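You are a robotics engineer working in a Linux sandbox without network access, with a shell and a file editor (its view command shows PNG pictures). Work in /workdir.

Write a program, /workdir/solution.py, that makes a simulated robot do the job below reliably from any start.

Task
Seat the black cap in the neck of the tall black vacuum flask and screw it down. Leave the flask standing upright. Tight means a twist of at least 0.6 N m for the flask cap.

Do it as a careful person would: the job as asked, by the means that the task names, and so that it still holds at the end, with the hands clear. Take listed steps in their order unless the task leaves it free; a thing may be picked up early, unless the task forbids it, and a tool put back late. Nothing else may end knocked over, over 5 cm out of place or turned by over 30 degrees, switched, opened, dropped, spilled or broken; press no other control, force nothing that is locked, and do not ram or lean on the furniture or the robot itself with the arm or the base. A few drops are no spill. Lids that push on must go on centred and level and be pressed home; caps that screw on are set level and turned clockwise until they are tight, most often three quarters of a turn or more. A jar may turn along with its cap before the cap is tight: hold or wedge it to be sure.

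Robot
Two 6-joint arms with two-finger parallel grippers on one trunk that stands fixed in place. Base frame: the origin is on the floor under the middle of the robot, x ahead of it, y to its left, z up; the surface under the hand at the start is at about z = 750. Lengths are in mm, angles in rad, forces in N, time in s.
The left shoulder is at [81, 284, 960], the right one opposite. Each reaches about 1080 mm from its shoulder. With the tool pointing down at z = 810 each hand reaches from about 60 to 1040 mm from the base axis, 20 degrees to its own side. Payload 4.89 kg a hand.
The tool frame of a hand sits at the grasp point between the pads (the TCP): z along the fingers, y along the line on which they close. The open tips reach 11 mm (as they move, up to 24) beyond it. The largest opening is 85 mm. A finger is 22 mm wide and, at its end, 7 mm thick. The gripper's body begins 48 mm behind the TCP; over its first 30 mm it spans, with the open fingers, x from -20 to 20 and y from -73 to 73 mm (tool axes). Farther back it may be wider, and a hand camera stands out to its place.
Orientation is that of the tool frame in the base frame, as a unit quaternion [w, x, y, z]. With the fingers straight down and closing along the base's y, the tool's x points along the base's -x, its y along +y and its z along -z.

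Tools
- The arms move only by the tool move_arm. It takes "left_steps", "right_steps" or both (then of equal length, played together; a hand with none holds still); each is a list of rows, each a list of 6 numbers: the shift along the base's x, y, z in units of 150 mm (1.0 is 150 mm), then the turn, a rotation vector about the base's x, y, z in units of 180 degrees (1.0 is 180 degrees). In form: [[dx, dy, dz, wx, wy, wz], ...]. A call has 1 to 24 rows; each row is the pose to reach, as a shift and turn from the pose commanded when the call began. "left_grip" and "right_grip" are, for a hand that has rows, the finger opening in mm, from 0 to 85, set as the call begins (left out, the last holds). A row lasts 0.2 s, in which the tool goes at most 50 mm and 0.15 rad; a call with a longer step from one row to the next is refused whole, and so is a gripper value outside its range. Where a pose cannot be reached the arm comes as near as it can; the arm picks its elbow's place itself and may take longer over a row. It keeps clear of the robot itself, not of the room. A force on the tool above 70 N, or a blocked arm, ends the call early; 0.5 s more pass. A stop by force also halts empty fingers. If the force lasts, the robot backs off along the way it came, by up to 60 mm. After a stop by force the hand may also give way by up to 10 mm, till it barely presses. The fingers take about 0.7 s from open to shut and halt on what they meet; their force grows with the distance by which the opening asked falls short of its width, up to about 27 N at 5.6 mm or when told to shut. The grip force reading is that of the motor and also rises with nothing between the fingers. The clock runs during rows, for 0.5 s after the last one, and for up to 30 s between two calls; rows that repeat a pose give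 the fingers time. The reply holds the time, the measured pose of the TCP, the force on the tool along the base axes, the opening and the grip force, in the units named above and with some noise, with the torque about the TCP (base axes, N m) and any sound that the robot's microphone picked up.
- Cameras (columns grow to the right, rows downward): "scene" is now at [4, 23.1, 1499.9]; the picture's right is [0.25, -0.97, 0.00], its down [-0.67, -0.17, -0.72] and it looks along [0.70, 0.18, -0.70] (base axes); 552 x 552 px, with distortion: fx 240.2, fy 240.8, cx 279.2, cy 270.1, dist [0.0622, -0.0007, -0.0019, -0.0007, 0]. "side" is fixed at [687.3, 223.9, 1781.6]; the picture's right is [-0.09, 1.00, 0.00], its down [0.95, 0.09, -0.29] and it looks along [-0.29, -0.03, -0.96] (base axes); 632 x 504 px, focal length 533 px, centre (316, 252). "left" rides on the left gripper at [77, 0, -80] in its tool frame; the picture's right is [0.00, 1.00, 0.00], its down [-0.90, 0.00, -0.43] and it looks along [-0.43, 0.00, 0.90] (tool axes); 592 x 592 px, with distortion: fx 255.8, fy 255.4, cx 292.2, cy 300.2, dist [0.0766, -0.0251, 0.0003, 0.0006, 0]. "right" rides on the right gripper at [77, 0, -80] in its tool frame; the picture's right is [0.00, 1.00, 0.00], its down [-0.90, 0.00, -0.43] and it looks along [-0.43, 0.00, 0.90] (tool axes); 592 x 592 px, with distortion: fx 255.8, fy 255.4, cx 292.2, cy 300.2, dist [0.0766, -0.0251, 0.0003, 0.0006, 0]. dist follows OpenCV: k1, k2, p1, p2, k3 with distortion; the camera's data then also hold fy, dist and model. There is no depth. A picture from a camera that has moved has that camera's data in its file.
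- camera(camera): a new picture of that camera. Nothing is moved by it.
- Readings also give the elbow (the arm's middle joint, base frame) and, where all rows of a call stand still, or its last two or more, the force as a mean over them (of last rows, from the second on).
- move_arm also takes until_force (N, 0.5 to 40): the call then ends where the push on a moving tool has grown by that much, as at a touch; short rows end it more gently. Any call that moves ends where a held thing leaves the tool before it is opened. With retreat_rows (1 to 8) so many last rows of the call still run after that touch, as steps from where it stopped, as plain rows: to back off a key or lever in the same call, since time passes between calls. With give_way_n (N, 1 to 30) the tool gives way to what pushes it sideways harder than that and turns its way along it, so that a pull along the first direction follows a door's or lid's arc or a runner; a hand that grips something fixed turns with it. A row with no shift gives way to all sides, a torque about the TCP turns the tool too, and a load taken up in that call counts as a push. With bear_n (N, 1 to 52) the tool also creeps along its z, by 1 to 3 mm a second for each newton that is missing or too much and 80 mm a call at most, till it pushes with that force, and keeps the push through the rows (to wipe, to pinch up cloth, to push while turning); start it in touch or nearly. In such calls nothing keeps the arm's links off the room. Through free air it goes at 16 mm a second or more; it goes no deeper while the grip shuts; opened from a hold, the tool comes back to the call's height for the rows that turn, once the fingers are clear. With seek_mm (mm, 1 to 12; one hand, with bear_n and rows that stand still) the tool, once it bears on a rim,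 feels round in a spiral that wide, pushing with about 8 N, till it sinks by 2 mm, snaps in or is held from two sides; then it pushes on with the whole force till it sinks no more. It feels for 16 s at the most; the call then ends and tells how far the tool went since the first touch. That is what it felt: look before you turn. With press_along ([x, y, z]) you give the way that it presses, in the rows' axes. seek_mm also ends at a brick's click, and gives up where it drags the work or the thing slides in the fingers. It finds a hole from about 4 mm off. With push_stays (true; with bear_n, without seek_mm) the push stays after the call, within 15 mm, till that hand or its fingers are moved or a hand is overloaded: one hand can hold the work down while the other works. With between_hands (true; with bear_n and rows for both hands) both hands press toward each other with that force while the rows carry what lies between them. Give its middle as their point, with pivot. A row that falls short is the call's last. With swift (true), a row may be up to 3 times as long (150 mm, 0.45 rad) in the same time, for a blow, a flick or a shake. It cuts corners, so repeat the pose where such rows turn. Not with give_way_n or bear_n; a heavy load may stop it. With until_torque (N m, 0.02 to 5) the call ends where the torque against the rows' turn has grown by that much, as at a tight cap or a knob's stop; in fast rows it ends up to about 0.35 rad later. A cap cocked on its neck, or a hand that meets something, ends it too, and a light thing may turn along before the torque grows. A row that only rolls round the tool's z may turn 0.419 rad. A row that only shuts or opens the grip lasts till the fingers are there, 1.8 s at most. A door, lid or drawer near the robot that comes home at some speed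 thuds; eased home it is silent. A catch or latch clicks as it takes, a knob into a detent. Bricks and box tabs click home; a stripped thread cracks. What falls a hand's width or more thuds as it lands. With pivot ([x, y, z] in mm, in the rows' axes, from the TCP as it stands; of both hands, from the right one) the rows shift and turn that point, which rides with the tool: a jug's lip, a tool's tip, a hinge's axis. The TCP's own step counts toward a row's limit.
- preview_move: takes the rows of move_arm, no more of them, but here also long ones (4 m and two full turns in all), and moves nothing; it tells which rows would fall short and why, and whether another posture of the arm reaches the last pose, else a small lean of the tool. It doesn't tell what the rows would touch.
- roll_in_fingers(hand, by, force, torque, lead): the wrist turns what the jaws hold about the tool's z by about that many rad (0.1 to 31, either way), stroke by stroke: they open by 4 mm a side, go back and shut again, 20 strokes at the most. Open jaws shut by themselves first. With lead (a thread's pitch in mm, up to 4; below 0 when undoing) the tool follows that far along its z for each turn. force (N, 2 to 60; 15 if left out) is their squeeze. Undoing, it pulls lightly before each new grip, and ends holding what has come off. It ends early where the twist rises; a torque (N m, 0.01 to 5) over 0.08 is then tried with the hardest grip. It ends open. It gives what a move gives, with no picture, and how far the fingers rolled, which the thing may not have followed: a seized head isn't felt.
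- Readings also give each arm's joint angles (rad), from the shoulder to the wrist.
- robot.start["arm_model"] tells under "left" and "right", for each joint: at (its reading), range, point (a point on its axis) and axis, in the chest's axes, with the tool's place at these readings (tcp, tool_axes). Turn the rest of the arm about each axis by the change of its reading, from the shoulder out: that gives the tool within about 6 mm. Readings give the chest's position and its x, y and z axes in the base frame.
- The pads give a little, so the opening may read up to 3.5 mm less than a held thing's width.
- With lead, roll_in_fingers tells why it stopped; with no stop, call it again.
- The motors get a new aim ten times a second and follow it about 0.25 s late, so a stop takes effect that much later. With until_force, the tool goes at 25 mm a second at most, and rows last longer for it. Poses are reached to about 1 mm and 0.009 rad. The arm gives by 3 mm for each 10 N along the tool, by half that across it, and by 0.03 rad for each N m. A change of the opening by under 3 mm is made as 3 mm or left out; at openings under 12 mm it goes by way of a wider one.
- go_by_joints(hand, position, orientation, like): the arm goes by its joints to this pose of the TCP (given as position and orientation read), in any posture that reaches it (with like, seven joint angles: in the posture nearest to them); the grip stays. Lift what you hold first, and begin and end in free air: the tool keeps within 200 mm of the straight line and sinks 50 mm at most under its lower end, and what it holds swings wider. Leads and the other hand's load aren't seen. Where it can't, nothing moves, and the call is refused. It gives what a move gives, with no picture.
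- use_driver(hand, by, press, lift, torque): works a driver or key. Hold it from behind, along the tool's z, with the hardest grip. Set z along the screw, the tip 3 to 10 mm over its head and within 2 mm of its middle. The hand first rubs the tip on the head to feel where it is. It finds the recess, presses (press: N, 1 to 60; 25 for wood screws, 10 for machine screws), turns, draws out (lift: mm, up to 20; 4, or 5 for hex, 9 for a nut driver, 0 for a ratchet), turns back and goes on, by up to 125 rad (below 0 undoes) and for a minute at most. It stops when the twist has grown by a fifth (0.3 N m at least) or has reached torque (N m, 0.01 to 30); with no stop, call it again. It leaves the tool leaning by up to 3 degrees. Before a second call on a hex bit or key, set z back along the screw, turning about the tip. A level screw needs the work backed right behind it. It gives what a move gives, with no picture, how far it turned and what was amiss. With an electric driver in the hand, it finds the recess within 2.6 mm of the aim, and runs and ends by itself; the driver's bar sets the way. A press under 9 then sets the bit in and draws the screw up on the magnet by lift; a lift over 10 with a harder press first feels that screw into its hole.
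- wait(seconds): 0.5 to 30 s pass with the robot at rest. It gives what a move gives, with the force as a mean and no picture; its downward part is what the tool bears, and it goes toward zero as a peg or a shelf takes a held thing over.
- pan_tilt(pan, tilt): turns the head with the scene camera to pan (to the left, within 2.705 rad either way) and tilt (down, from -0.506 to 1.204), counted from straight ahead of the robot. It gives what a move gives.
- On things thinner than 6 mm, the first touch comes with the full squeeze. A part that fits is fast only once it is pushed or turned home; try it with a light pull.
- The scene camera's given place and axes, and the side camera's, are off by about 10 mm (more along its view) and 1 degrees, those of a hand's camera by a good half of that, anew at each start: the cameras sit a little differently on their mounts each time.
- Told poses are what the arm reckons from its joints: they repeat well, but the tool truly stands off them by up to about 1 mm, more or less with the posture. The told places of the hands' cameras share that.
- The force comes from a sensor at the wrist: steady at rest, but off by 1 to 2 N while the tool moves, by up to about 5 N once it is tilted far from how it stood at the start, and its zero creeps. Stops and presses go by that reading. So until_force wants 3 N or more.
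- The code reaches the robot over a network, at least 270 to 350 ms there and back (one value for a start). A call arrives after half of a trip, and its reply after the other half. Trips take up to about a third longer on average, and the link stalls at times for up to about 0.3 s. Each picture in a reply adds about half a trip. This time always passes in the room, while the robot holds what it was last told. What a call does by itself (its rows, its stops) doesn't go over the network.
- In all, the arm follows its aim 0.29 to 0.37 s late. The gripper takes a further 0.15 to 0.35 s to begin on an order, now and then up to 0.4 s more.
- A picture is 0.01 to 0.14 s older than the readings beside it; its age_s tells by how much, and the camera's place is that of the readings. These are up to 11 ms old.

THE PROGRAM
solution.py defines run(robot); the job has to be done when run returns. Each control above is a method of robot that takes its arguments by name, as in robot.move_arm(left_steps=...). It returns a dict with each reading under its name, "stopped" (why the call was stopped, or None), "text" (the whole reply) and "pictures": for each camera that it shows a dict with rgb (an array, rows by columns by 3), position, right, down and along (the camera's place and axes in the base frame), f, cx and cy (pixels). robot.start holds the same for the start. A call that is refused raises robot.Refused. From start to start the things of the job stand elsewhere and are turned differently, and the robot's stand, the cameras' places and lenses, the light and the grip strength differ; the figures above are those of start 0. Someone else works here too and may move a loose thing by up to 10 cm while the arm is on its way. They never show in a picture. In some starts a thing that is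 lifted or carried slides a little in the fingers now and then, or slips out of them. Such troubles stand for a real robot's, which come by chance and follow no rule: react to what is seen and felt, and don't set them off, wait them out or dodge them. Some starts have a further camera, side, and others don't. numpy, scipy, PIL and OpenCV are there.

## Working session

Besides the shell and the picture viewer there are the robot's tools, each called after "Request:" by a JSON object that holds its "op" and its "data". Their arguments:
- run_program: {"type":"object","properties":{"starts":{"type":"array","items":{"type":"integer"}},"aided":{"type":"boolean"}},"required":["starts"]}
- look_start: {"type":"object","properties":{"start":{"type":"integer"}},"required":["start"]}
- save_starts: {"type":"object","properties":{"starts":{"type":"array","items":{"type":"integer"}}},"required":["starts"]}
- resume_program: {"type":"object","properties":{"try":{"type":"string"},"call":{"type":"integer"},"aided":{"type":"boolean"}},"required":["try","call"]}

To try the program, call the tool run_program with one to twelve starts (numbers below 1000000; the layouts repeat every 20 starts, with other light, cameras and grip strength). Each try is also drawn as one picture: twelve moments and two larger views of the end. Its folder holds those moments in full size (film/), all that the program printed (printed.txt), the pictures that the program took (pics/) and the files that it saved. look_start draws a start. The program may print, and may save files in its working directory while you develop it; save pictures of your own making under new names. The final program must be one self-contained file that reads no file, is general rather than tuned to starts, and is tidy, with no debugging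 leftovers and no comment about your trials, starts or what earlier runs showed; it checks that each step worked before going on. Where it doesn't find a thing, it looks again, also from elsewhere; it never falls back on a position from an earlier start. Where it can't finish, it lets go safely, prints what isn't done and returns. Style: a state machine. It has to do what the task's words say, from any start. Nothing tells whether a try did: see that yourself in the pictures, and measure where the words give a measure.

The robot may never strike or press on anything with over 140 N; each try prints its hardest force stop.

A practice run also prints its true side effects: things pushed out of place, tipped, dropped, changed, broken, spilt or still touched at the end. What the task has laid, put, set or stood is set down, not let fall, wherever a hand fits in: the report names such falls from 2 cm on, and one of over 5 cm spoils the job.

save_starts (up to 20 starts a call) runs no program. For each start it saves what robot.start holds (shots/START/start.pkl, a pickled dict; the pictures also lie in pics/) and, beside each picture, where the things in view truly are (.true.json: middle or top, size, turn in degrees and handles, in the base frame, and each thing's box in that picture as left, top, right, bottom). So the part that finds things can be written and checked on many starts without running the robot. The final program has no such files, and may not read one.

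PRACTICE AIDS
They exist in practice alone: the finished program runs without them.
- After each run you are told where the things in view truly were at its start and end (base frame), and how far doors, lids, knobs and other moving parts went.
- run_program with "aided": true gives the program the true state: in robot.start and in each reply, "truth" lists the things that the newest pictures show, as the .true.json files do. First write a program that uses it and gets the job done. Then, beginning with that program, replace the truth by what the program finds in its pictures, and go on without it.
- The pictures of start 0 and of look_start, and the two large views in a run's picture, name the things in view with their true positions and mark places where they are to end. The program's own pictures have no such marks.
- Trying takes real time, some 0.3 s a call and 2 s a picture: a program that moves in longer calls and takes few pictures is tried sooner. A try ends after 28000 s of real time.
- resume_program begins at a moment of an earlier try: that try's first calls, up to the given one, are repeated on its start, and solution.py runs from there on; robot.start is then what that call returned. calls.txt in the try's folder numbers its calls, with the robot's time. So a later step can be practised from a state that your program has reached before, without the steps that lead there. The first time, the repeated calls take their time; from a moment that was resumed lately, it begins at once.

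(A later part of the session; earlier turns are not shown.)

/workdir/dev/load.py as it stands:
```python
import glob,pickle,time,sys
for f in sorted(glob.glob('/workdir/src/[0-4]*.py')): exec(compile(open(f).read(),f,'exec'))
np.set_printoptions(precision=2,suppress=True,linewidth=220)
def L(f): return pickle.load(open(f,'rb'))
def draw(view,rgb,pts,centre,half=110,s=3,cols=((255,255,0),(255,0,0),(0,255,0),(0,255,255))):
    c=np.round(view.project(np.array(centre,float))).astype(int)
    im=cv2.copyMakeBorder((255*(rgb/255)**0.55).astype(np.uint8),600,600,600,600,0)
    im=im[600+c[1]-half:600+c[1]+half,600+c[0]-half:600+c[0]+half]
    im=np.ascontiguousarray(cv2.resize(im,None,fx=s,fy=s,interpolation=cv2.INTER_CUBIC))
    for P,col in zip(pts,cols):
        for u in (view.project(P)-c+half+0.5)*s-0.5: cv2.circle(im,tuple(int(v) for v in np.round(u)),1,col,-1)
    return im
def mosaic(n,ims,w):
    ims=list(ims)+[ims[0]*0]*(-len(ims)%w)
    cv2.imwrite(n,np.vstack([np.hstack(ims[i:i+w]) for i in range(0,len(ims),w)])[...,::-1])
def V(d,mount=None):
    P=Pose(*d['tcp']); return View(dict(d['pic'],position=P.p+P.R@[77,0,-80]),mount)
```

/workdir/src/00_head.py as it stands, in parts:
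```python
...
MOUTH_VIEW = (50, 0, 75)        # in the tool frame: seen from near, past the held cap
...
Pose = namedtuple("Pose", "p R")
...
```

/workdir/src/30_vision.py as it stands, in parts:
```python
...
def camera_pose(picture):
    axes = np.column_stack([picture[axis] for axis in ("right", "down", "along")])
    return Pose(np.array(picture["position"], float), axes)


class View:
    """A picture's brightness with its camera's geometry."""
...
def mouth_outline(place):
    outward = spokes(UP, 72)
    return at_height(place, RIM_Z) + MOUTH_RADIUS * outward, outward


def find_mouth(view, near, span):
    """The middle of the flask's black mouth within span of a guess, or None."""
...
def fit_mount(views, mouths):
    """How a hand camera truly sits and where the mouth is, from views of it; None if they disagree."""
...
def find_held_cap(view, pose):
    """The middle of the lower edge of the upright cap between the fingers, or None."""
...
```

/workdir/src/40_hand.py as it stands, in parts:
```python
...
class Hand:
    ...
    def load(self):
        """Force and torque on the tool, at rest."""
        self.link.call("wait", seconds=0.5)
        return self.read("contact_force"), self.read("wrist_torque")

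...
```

View /workdir/pics/aim1009.png

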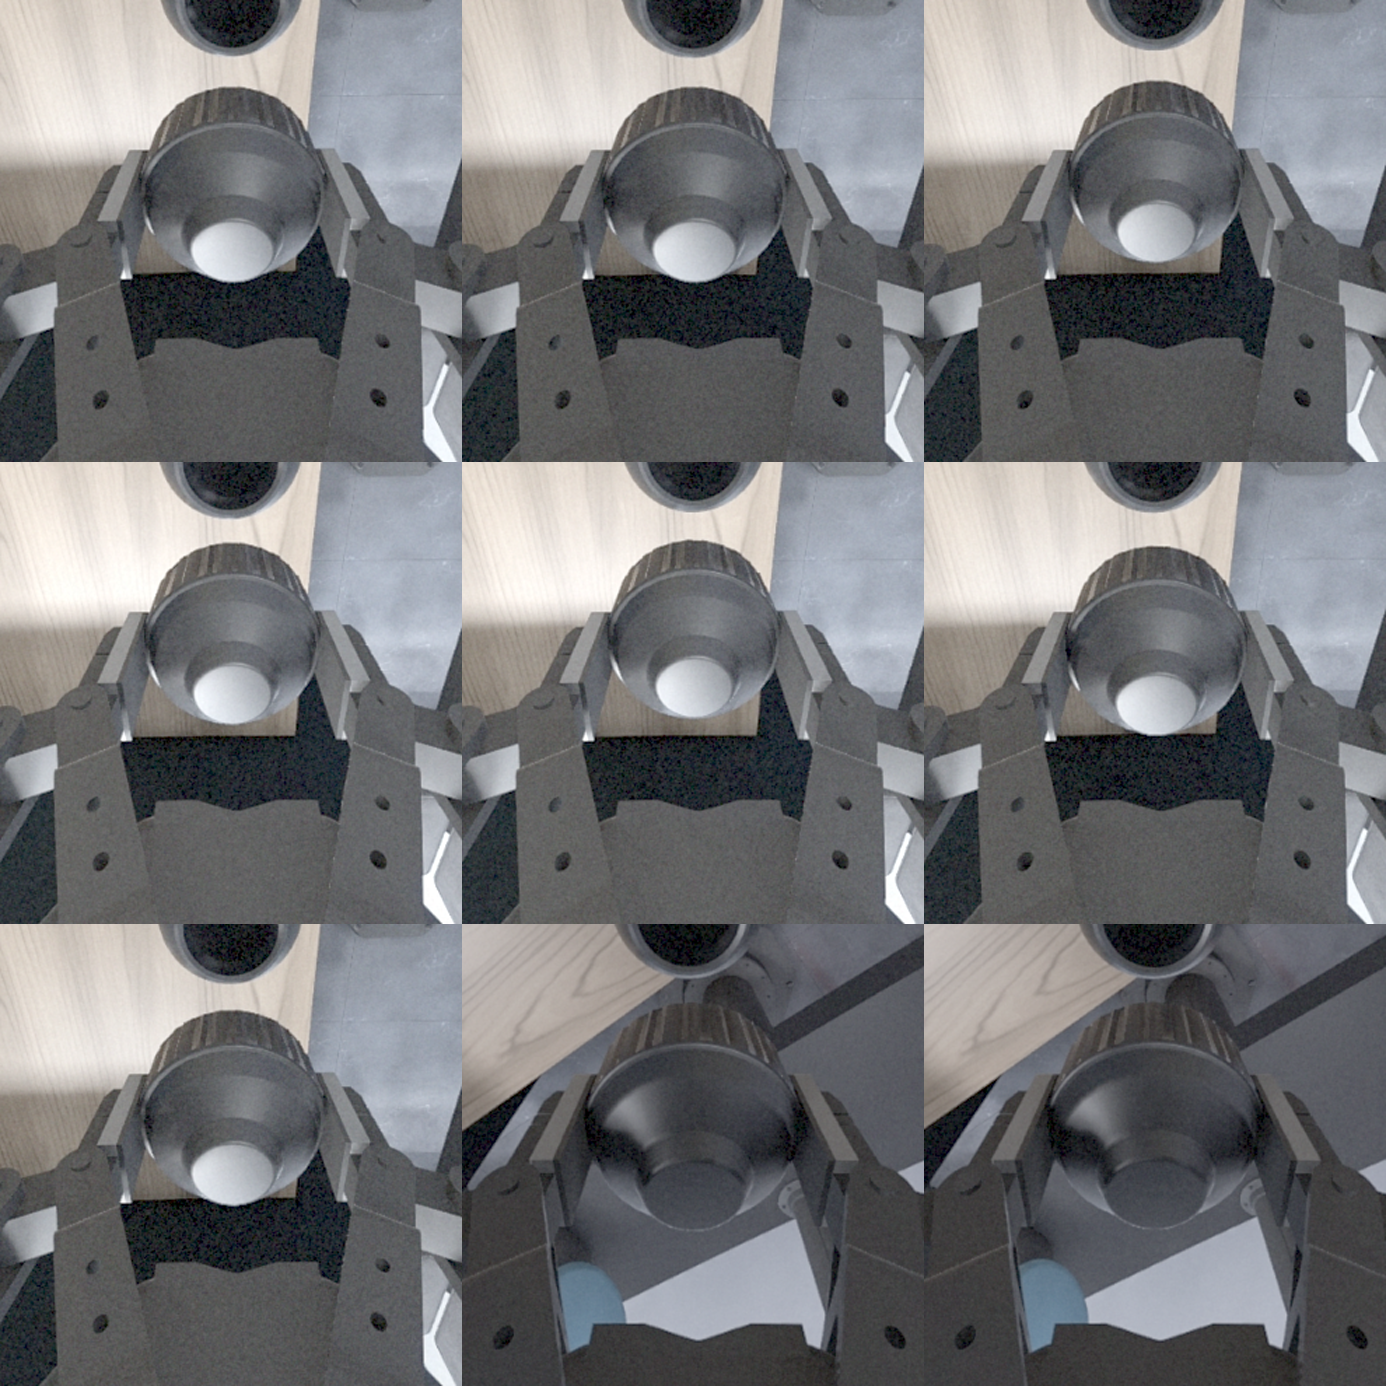

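```bash
cd /workdir && cat > dev/theld0.py <<'E'
import sys,json; sys.path.insert(0,'/workdir/dev')
from load import *
d=L(sorted(glob.glob('runs/039_start1009/*aim*pkl'))[0])
def VV(d):
    ca=d['camera_at']; A=camera_pose(d['pic']).R
    return View(dict(d['pic'],position=d['tcp'][0]+A@ca),d['mount'])
P=Pose(*d['tcp']); v=VV(d); f=find_held_cap(v,P); print('aided',f-P.p,np.array(d['truth']['flask cap']['centre'])-P.p-[0,0,23], d['mount'])
for k in (78,91,154,166,227,239,293,305):
    j=json.load(open('runs/038_start1009/pics/%03d_left.json'%k)); j['rgb']=cv2.imread('runs/038_start1009/pics/%03d_left.png'%k)[...,::-1]
    C=camera_pose(j); R=C.R@camera_pose(d['pic']).R.T@P.R; p=C.p-C.R@d['camera_at']
    f=find_held_cap(View(j,d['mount']),Pose(p,R)); print(k,f-p)
E
python3 dev/theld0.py; awk '/STATE seat/{c++} c>=1' runs/039_start1009/log.txt | cut -c1-220 | head -14
```

```text
aided [  0.18  -0.33 -25.22] [  0.2   0.3 -26.5] [ -0.63   0.42 -17.08  -2.33   1.66   7.61]
78 [  0.02   0.04 -25.29]
91 [  0.14  -0.07 -25.25]
154 [  0.14   0.62 -32.66]
166 [  0.2    0.66 -32.66]
227 [  0.18   0.47 -35.02]
239 [  0.09   0.49 -34.98]
293 [ -0.03   0.09 -28.14]
305 [  0.18   0.58 -33.18]
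STATE seat va [525.0, -8.0, 897.0] y62.0 t0 cap [526.0, 42.0, 1116.0] y-165.0 t0
   113.3 move l n4 [524.3, -8.0, 1100.7] w61.6 g41.6 F[-0.3, 0.3, -0.3] T[-0.04, -0.02, -0.01] 
   115.8 move l n8 [525.5, -7.7, 1076.4] w61.6 g41.3 F[-0.8, -0.3, 0.1] T[0.05, -0.11, 0.01] 
   117.4 move l n3 [525.4, -7.8, 1075.2] w61.6 g41.9 F[-0.6, -0.5, 0.5] T[0.08, -0.08, 0.0] 
   118.9 move l n3 [524.4, -7.8, 1075.2] w61.6 g41.2 F[-0.3, -0.2, -0.3] T[0.04, -0.03, -0.01] 
   120.5 move l n3 [524.4, -7.7, 1075.2] w61.6 g41.5 F[-0.1, 0.2, 0.4] T[-0.02, 0.01, 0.01] 
   121.8 wait l n0 [524.4, -7.7, 1075.2] w61.6 g41.2 F[-0.4, -0.1, 0.0] T[0.02, -0.04, 0.0] 
   125.2 move l n16 [525.0, -7.7, 1053.6] w61.6 g41.5 F[-0.9, 0.2, 0.2] T[0.03, -0.11, 0.0] STOP stopped in row 13 (left hand): the force on the tool changed
   126.5 move l n2 [525.0, -7.6, 1053.6] w61.6 g41.3 F[-0.8, 0.6, 2.6] T[0.01, -0.07, 0.0] 
  cpu 0.0 flask [ 525.18   -8.1  1045.  ] cap [650.06 119.9    0.     0.  ] leads [(651, 119)] off [  0.18  -0.4  -25.22] lean 0.0 left [  29.1    89.63   89.63 -150.37] turned 0.0
STATE hold va [525.0, -8.0, 897.0] y62.0 t0 cap [525.0, -8.0, 1050.0] y-165.0 t0
   135.4 move r n24 [329.4, -14.9, 1434.1] w85.3 g0.1 F[1.7, -3.0, 0.1] T[-0.43, 0.08, 0.55] 
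   138.5 move r n11 [385.2, -86.4, 1125.9] w85.3 g0.0 F[2.0, -1.5, 0.8] T[-0.2, 0.23, 0.44] 
   139.7 move r n1 [385.2, -86.3, 1126.0] w85.3 g0.0 F[1.6, -1.7, 0.8] T[-0.22, 0.24, 0.43] 
```

```bash
cd /workdir && cat > solution.py <<'E'
import numpy as np
def run(robot):
    def show(tag,r):
        t={x['name']:x for x in r.get('truth',[])}
        print(tag,r['time_s'],r['left_position'],r['left_orientation'],r['left_contact_force'],r['left_wrist_torque'],r['left_grip_width'],r['stopped'],[(k[:6],t[k]['centre'],t[k]['tilt']) for k in t if 'flask' in k])
    show('start',robot.start)
    show('wait',robot.wait(seconds=0.5))
    r=robot.camera(camera='left'); print([(x['name'],x['centre'],x['tilt']) for x in r['truth']])
    for k in range(5):
        r=robot.move_arm(left_steps=[[0,0,-1/150*i,0,0,0] for i in (1,2,2,2)]); show('down',r)
        if r['left_contact_force'][2]>14: break
    r=robot.camera(camera='left'); print([(x['name'],x['centre'],x['tilt']) for x in r['truth']])
    r=robot.camera(camera='side'); print([(x['name'],x['centre'],x['tilt']) for x in r['truth']])
E
```

```text
(no output)
```

Request:
{"op": "resume_program", "data": {"try": "038_start1009", "call": 70, "aided": true}}

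```text
start 1009: the program ran to its end; ended at 139 s after 8 calls; force stops 0; side effects: flask/cap is still touched; picture: runs/040_start1009/film.png
truly, at the start (base frame, mm): vacuum flask middle [525.0, -8.0, 897.0], turned 62.0 degrees
truly, at the end (base frame, mm): vacuum flask middle [525.0, -8.0, 897.0], turned 62.0 degrees; flask cap middle [523.0, -10.0, 1067.0], turned -166.0 degrees
start 128.9 [522.9, -10.2, 1070.9] [0.001, -0.705, 0.71, -0.002] [-1.2, -0.1, 0.9] [0.02, -0.16, -0.01] 61.6 stopped in row 8 (left hand): the force on the tool changed by as much as was asked; the commanded pose now lies on the row's line, as far along as the tool got [('vacuum', [525.0, -8.0, 897.0], 0), ('flask ', [523.0, -10.0, 1067.0], 0)]
wait 130.2 [522.8, -10.4, 1070.8] [0.001, -0.705, 0.71, -0.001] [-0.9, 0.0, 0.7] [0.04, -0.17, 0.0] 61.6 None [('vacuum', [525.0, -8.0, 897.0], 0), ('flask ', [523.0, -10.0, 1067.0], 0)]
[('vacuum flask', [525.0, -8.0, 897.0], 0), ('flask cap', [523.0, -10.0, 1067.0], 0)]
down 132.5 [522.7, -10.4, 1070.8] [0.003, -0.705, 0.709, -0.001] [-1.1, 0.2, 4.6] [0.08, -0.15, 0.02] 61.6 None [('vacuum', [525.0, -8.0, 897.0], 0), ('flask ', [523.0, -10.0, 1067.0], 0)]
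down 134.2 [522.7, -10.5, 1070.7] [0.003, -0.705, 0.709, -0.002] [-2.0, 0.1, 9.3] [0.19, -0.21, 0.02] 61.6 None [('vacuum', [525.0, -8.0, 897.0], 0), ('flask ', [523.0, -10.0, 1067.0], 0)]
down 136.0 [522.8, -10.5, 1070.7] [0.003, -0.705, 0.709, -0.002] [-1.7, 0.8, 12.8] [0.27, -0.15, 0.01] 61.6 None [('vacuum', [525.0, -8.0, 897.0], 0), ('flask ', [523.0, -10.0, 1067.0], 0)]
down 137.8 [522.9, -10.5, 1070.7] [0.004, -0.705, 0.709, -0.002] [-2.0, 0.7, 16.9] [0.3, -0.12, 0.02] 61.6 None [('vacuum', [525.0, -8.0, 897.0], 0), ('flask ', [523.0, -10.0, 1067.0], 0)]
[('vacuum flask', [525.0, -8.0, 897.0], 0), ('flask cap', [523.0, -10.0, 1067.0], 0)]
[('vacuum flask', [525.0, -8.0, 897.0], 0), ('flask cap', [523.0, -10.0, 1067.0], 0)]
```

```bash
cd /workdir && cat > dev/tcal2.py <<'E'
import sys,json; sys.path.insert(0,'/workdir/dev')
from load import *
def J(f):
    j=json.load(open(f[:-3]+'json')); j['rgb']=cv2.imread(f)[...,::-1].copy(); return j
if __name__=='__main__':
  for run in sys.argv[1:]:
    fs=sorted(glob.glob(run+'/pics/*_left.png')+glob.glob(run+'/pics/*_right.png')); fs=[f for f in fs if int(f.split('/')[-1][:3])>9][:9]
    vs=[View(J(f)) for f in fs]
    m=find_mouth(vs[0],np.array([525,-8,1045.]),135); print(m)
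    ms=[find_mouth(v,m,25) for v in vs[1:]]
    for f,v,x in zip(fs[1:],vs[1:],ms): print(f[-12:],v.place,x,J(f)['age_s'])
    s=[(v,x) for v,x in zip(vs[1:],ms) if x is not None]
    print(fit_mount(*zip(*s)))
E
python3 dev/tcal2.py runs/038_start1009 runs/039_start1009; grep -A45 "STATE pinpoint" runs/039_start1009/log.txt | cut -c1-160
```

```text
[ 532.44  -12.3  1045.  ]
016_left.png [ 524.2  -10.3 1292.2] None 0.031
019_left.png [ 479.4  -64.6 1242.3] [ 527.77  -13.74 1045.  ] 0.027
023_left.png [ 549.8   56.2 1242.6] [ 534.3    -8.03 1045.  ] 0.046
027_left.png [ 508.4  -28.9 1197.5] [ 529.26   -4.99 1045.  ] 0.037
031_left.png [ 532.4   12.1 1198.1] None 0.043
035_left.png [ 566.5  -33.3 1211.5] [ 532.36  -12.61 1045.  ] 0.034
039_left.png [ 455.5   29.9 1203. ] [ 526.56   -7.97 1045.  ] 0.047
042_left.png [ 506.     0.9 1196.4] [ 531.32  -10.75 1045.  ] 0.05
(array([ -1.62,   0.55, -16.66,  -0.4 ,   1.9 ,   9.36]), array([ 524.92,   -8.93, 1045.  ]))
[ 532.44  -12.3  1045.  ]
016_left.png [ 523.5  -10.4 1292.3] None 0.024
019_left.png [ 480.2  -63.8 1242.1] [ 528.11  -13.63 1045.  ] 0.05
023_left.png [ 550.3   55.6 1242.8] [ 531.02   -7.2  1045.  ] 0.033
027_left.png [ 508.4  -28.5 1197.9] [ 529.07   -4.73 1045.  ] 0.034
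031_left.png [ 533.2   12.2 1197.4] None 0.03
035_left.png [ 566.5  -34.9 1212.7] [ 532.31  -12.52 1045.  ] 0.028
039_left.png [ 454.9   30.3 1202.3] [ 526.47   -7.91 1045.  ] 0.02
042_left.png [ 506.3   -0.1 1197.2] [ 531.31  -10.75 1045.  ] 0.04
(array([ -1.29,   0.43, -16.53,  -0.72,   0.94,   7.31]), array([ 524.89,   -8.91, 1045.  ]))
STATE pinpoint va [525.0, -8.0, 897.0] y62.0 t0
    11.2 move l n10 [596.1, -49.3, 1235.1] w85.3 g0.1 F[-0.9, 0.3, 0.1] T[-0.05, -0.12, 0.0] 
    12.5 wait l n0 [596.1, -49.3, 1235.0] w85.3 g0.0 F[-0.7, 0.6, -0.1] T[-0.08, -0.09, 0.0] 
  pic 6 left va [525.0, -8.0, 897.0] y62.0 t0
  cpu 1.1 flask [ 529.08  -11.8  1045.  ] cap None leads [(654, 118)] off None lean None left None turned 0.0
STATE calibrate va [525.0, -8.0, 897.0] y62.0 t0
    15.0 move l n3 [589.3, -47.8, 1215.0] w85.3 g0.0 F[-0.3, -0.4, 0.0] T[0.05, -0.03, 0.0] 
    16.4 wait l n0 [589.4, -47.8, 1215.0] w85.3 g0.0 F[-0.4, -0.7, 0.4] T[0.1, -0.05, 0.0] 
  pic 7 left va [525.0, -8.0, 897.0] y62.0 t0
    18.9 move l n5 [545.8, -101.9, 1164.9] w85.3 g0.1 F[-0.3, 0.6, 0.0] T[-0.08, -0.03, 0.01] 
    20.2 wait l n0 [545.8, -101.8, 1164.9] w85.3 g0.0 F[-0.3, 0.3, 0.3] T[-0.03, -0.03, 0.01] 
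  pic 8 left va [525.0, -8.0, 897.0] y62.0 t0
    22.9 move l n6 [616.2, 18.1, 1165.4] w85.3 g0.0 F[-1.2, -0.2, -0.1] T[0.04, -0.17, 0.01] 
    24.2 wait l n0 [616.1, 18.0, 1165.3] w85.3 g0.1 F[-1.0, -0.7, -0.4] T[0.09, -0.15, 0.01] 
  pic 9 left va [525.0, -8.0, 897.0] y62.0 t0 cap [650.0, 120.0, 773.0] y90.0 t0
    28.2 move l n12 [568.1, 19.5, 1120.2] w85.3 g0.0 F[-0.5, -0.5, 0.4] T[0.09, -0.08, 0.0] 
    29.5 wait l n0 [568.1, 19.5, 1120.1] w85.3 g0.0 F[-1.1, -0.8, 0.6] T[0.13, -0.15, 0.0] 
  pic 10 left va [525.0, -8.0, 897.0] y62.0 t0 cap [650.0, 120.0, 773.0] y90.0 t0
    35.6 move l n22 [521.2, -61.6, 1119.8] w85.3 g0.0 F[-0.6, -0.4, 0.3] T[0.08, -0.08, 0.0] 
    36.9 wait l n0 [521.3, -61.6, 1119.8] w85.3 g0.0 F[-0.6, -0.2, 0.2] T[0.07, -0.07, 0.0] 
  pic 11 left va [525.0, -8.0, 897.0] y62.0 t0 cap [650.0, 120.0, 773.0] y90.0 t0
    40.9 move l n12 [632.4, -72.2, 1135.0] w85.3 g0.0 F[-1.3, -0.1, 0.2] T[0.0, -0.17, 0.0] 
    42.2 wait l n0 [632.3, -72.3, 1135.1] w85.3 g0.0 F[-1.5, 0.0, 0.1] T[-0.02, -0.22, 0.0] 
  pic 12 left va [525.0, -8.0, 897.0] y62.0 t0 cap [650.0, 120.0, 773.0] y90.0 t0
    45.0 move l n6 [520.5, -6.8, 1124.8] w85.3 g0.1 F[-0.3, -0.2, 0.3] T[0.03, -0.03, 0.01] 
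    46.4 wait l n0 [520.6, -6.9, 1124.8] w85.3 g0.1 F[-0.1, -0.4, 0.5] T[0.06, -0.01, 0.01] 
  pic 13 left va [525.0, -8.0, 897.0] y62.0 t0 cap [650.0, 120.0, 773.0] y90.0 t0
    48.7 move l n4 [572.0, -37.5, 1119.7] w85.3 g0.0 F[-0.6, -0.4, 0.6] T[0.05, -0.09, 0.0] 
    50.0 wait l n0 [572.0, -37.5, 1119.6] w85.3 g0.0 F[-1.0, 0.0, -0.1] T[0.0, -0.12, 0.01] 
  pic 14 left va [525.0, -8.0, 897.0] y62.0 t0 cap [650.0, 120.0, 773.0] y90.0 t0
  cpu 2.7 flask [ 525.01   -7.92 1045.  ] cap None leads [(654, 118)] off None lean None left None turned 0.0
STATE inspect va [525.0, -8.0, 897.0] y62.0 t0 cap [650.0, 120.0, 773.0] y90.0 t0
    55.1 move l n9 [474.2, 208.5, 1121.4] w85.3 g0.1 F[-0.2, -0.2, -0.7] T[0.04, -0.03, 0.01] 
    56.5 wait l n0 [474.2, 208.3, 1121.4] w85.3 g0.1 F[0.1, -0.2, -0.8] T[0.04, 0.01, 0.0] 
  pic 15 left va [525.0, -8.0, 897.0] y62.0 t0 cap [650.0, 120.0, 773.0] y90.0 t0
    59.6 move l n8 [383.2, 27.3, 1121.1] w85.3 g0.1 F[-0.1, 0.5, -0.4] T[-0.04, -0.01, 0.0] 
    60.9 wait l n0 [383.4, 27.3, 1121.0] w85.3 g0.1 F[-0.3, 0.3, -0.3] T[-0.01, -0.03, 0.01] 
  pic 16 left va [525.0, -8.0, 897.0] y62.0 t0 cap [650.0, 120.0, 773.0] y90.0 t0
    64.3 move l n9 [654.5, 118.4, 1120.8] w85.3 g0.1 F[-0.2, 0.4, 0.3] T[-0.06, -0.03, 0.0] 
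    65.6 wait l n0 [654.4, 118.4, 1120.8] w85.3 g0.0 F[-0.3, 0.1, 0.6] T[-0.01, -0.03, 0.0] 
  pic 17 left va [525.0, -8.0, 897.0] y62.0 t0 cap [650.0, 120.0, 773.0] y90.0 t0
  cpu 4.8 flask [ 525.01   -7.92 1045.  ] cap [651.36 119.72   0.     0.  ] leads [(651, 119)] off None lean None left None turned 0.0
STATE assign_hands va [525.0, -8.0, 897.0] y62.0 t0 cap [650.0, 120.0, 773.0] y90.0 t0
  cpu 0.6 flask [ 525.01   -7.92 1045.  ] cap [651.36 119.72   0.     0.  ] leads [(651, 119)] off None lean 0.0 left None turned 0.0
STATE grasp va [525.0, -8.0, 897.0] y62.0 t0 cap [650.0, 120.0, 773.0] y90.0 t0
    72.6 move l n3 [651.5, 119.5, 1120.8] w85.3 g0.1 F[-0.5, -0.4, 0.3] T[0.06, -0.05, 0.0] 
```

```bash
cd /workdir && cat > dev/tcal3.py <<'E'
import sys,json; sys.path.insert(0,'/workdir/dev')
from tcal2 import *
rng=np.random.default_rng(0)
run=sys.argv[1]
fs=sorted(glob.glob(run+'/pics/*_left.png')+glob.glob(run+'/pics/*_right.png')); fs=[f for f in fs if int(f.split('/')[-1][:3])>9][:9]
js=[J(f) for f in fs]
for k in range(16):
    vs=[View(dict(j,position=np.array(j['position'])+rng.normal(size=3)*0.1)) for j in js]
    m=find_mouth(vs[0],np.array([525,-8,1045.])+np.append(rng.normal(size=2)*5,0),135)
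    if m is None: print('spot none'); continue
    ms=[find_mouth(v,m,25) for v in vs[1:]]
    s=[(v,x) for v,x in zip(vs[1:],ms) if x is not None]
    print(m,len(s),fit_mount(*zip(*s)) if len(s)>=5 else None)
E
python3 dev/tcal3.py runs/038_start1009; python3 - <<'E'
import sys; sys.path.insert(0,'/workdir/dev')
from tcal2 import *
fs=sorted(glob.glob('runs/038_start1009/pics/*_left.png'))[3:12]
ims=[]
for f in fs:
    j=J(f); v=View(j); v2=View(j,np.array([-1.3,0.43,-16.6,-0.7,1,7.5]))
    m=np.array([524.9,-8.9,1045.])
    im=draw(v2,j['rgb'],[mouth_outline(m)[0][::3]],m,half=70,s=3); ims.append(im)
mosaic('pics/cal1009.png',ims,3)
E
grep -o "mount.*" -r runs/03[5-9]*/printed.txt | head -3; python3 -c "
import pickle,glob,numpy as np
np.set_printoptions(precision=1,suppress=True)
ms=[]
for r in sorted(glob.glob('/workdir/runs/*')):
    f=sorted(glob.glob(r+'/*_aim_*.pkl'))
    if f:
        d=pickle.load(open(f[0],'rb'))
        if d.get('mount') is not None: ms.append(d['mount'])
ms=np.array(ms); print(len(ms),ms.mean(0),ms.std(0),ms.min(0),ms.max(0)); print(np.sort(ms[:,2]))
"
```

```text
[ 529.5   -12.03 1045.  ] 5 None
[ 532.46  -12.4  1045.  ] 5 (array([ -2.33,  -0.25, -16.75,  -3.97,   6.69,   8.1 ]), array([ 524.91,   -8.88, 1045.  ]))
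[ 529.38  -12.09 1045.  ] 6 (array([ -1.26,   0.59, -16.51,   0.49,   0.13,   8.84]), array([ 524.86,   -8.87, 1045.  ]))
[ 532.55  -12.36 1045.  ] 5 (array([ -1.99,  -0.11, -16.78,  -3.48,   3.69,   9.39]), array([ 524.73,   -9.01, 1045.  ]))
[ 529.63  -11.93 1045.  ] 6 (array([ -2.23,   0.71, -16.34,   0.35,   4.98,   9.64]), array([ 525.01,   -9.05, 1045.  ]))
[ 529.44  -12.18 1045.  ] 5 None
[ 529.56  -12.04 1045.  ] 6 (array([ -1.79,   1.02, -16.5 ,   3.1 ,   2.99,   9.04]), array([ 524.8 ,   -8.86, 1045.  ]))
[ 532.49  -12.21 1045.  ] 6 (array([ -1.15,   0.44, -16.5 ,  -0.55,  -0.03,   8.56]), array([ 524.89,   -8.88, 1045.  ]))
[ 529.59  -11.84 1045.  ] 5 (array([ -2.31,   0.28, -16.69,  -2.  ,   6.59,  11.15]), array([ 525.  ,   -8.77, 1045.  ]))
[ 529.45  -12.13 1045.  ] 6 (array([ -1.69,   0.63, -16.96,  -0.64,   1.64,   8.56]), array([ 524.89,   -9.11, 1045.  ]))
[ 532.32  -12.44 1045.  ] 6 (array([ -1.69,   0.62, -16.71,  -2.09,   2.11,   9.56]), array([ 525.27,   -9.1 , 1045.  ]))
[ 529.55  -11.98 1045.  ] 5 None
[ 529.63  -11.93 1045.  ] 5 None
[ 529.59  -12.   1045.  ] 5 (array([ -2.55,  -0.26, -16.66,  -4.23,   7.16,   9.38]), array([ 524.9 ,   -8.98, 1045.  ]))
[ 532.33  -12.19 1045.  ] 5 (array([ -2.87,  -0.02, -16.97,  -3.82,   8.3 ,  10.83]), array([ 525.04,   -9.08, 1045.  ]))
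[ 529.6   -12.16 1045.  ] 6 (array([ -1.03,   0.21, -16.87,  -1.86,  -1.28,   7.8 ]), array([ 524.83,   -8.97, 1045.  ]))
39 [ 0.7  0.6 -2.3 -4.   1.2  0.7] [4.2 3.7 6.6 7.1 6.6 6.3] [-10.5  -8.2 -17.1 -22.6 -16.2 -14.3] [ 9.3  8.3 10.8 13.8 15.1 14.7]
[-17.1 -14.6 -13.9  -9.9  -9.4  -7.9  -7.7  -7.5  -7.5  -7.4  -6.2  -6.
  -5.6  -4.5  -3.9  -3.   -3.   -2.9  -2.7  -2.6  -2.5  -2.3  -2.1  -1.9
  -0.9  -0.8  -0.3   1.2   1.3   1.7   2.    2.7   4.7   5.2   7.9   8.8
   9.6  10.1  10.8]
```

View /workdir/pics/cal1009.png

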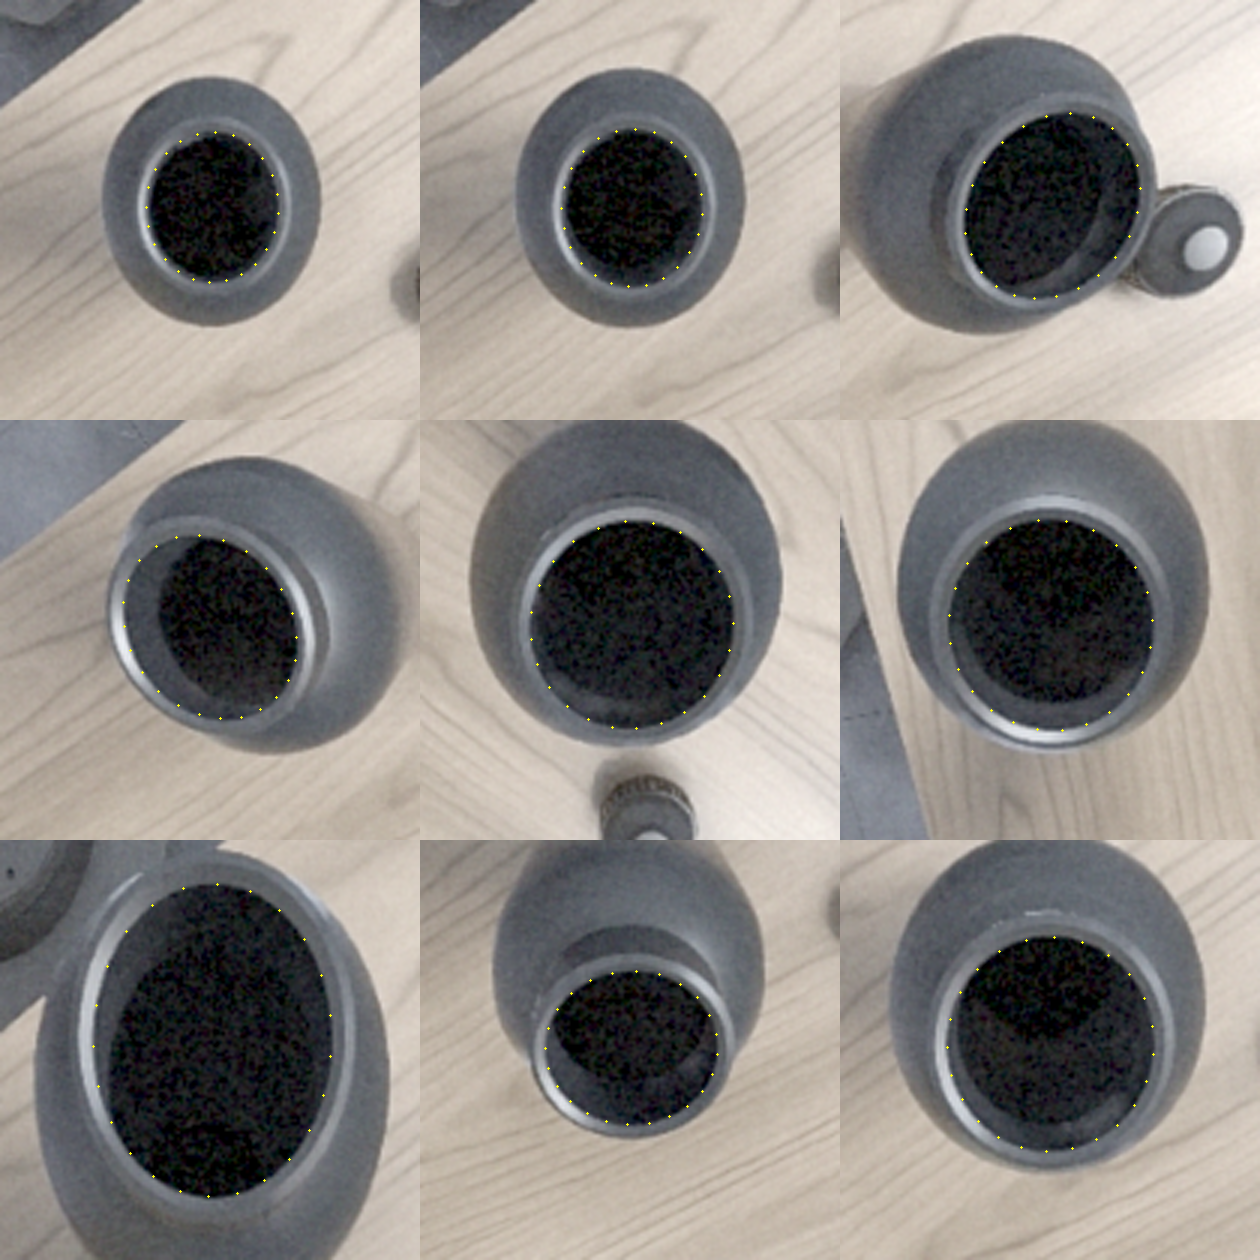

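```bash
cd /workdir && cat > dev/tcal4.py <<'E'
import sys,json; sys.path.insert(0,'/workdir/dev')
from tcal2 import *
d=L(sorted(glob.glob('runs/039_start1009/*aim*pkl'))[0]); P=Pose(*d['tcp']); print(d['camera_at'],P.p,camera_pose(d['pic']).p,d['flask'])
for k in (12,16,19,23,27,31,35,39,42,62,66,78,91,154,166,227):
    j=J('runs/038_start1009/pics/%03d_left.png'%k)
    C=camera_pose(j); R=C.R@camera_pose(d['pic']).R.T@P.R; p=C.p-C.R@d['camera_at']
    print(k,p,p+R@MOUTH_VIEW,find_mouth(View(j,d['mount']),np.array([525,-8,1045.]),20))
E
python3 dev/tcal4.py; sed -i 's/range(16)/range(int(sys.argv[2]))/' dev/tcal3.py; python3 dev/tcal3.py runs/038_start1009 90 | awk '{print}' | grep -v "None" | python3 -c "
import sys,re
for l in sys.stdin:
    n=[float(x) for x in re.findall(r'-?\d+\.?\d*',l)]
    if abs(n[6]+16.6)>1.2: print(l,end='')
"
```

```text
[  -0.95  -35.59 -102.39] [ 525.8   41.7 1119.5] [ 525.3  -35.6 1196.7] [ 525.01   -7.92 1045.  ]
12 [ 596.48  -49.52 1235.41] [ 553.41  -24.41 1160.31] [ 525.8    -7.79 1045.  ]
16 [ 590.56  -47.94 1215.2 ] [ 547.5   -22.81 1140.1 ] [ 525.95   -8.19 1045.  ]
19 [ 545.4  -102.84 1165.28] [ 502.55  -77.31 1090.19] [ 525.33   -8.3  1045.  ]
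23 [ 616.11   18.36 1165.66] [ 573.03   43.33 1090.53] [ 525.66   -8.31 1045.  ]
27 [ 567.66   18.85 1120.31] [ 528.31  -12.07 1045.33] [ 524.43   -8.19 1045.  ]
31 [ 521.81  -63.07 1120.71] [ 529.99  -13.51 1045.87] [ 525.75   -9.19 1045.  ]
35 [ 632.7   -72.12 1134.95] [ 590.11  -47.05 1059.56] [ 525.3    -8.24 1045.  ]
39 [ 521.5    -7.76 1125.68] [ 478.16   17.49 1050.79] [ 525.6    -8.35 1045.  ]
42 [ 572.2   -37.25 1119.51] [ 529.61  -11.52 1044.34] [ 525.44   -8.26 1045.  ]
62 [644.79 131.71 906.05] [596.5  144.33 830.99] None
66 [648.3 123.  836.5] [599.92 135.01 761.41] None
78 [ 525.92   42.45 1120.75] [ 525.39   -6.97 1045.37] [ 524.15   -8.91 1045.  ]
91 [ 524.34   42.82 1120.33] [ 524.79   -7.21 1045.35] [ 524.03   -8.75 1045.  ]
154 [ 524.93   47.46 1120.08] [ 524.88   -2.62 1045.13] [ 523.99   -8.93 1045.  ]
166 [ 524.01   42.66 1120.46] [ 524.37   -7.24 1045.39] [ 524.05   -9.   1045.  ]
227 [ 525.06   47.68 1120.48] [ 525.2    -2.5  1045.58] [ 524.16   -8.88 1045.  ]
[ 529.56  -11.95 1045.  ] 5 (array([ -7.3 ,   5.71, -10.01,  35.61,  29.87,  34.46]), array([ 526.19,   -8.02, 1045.  ]))
```

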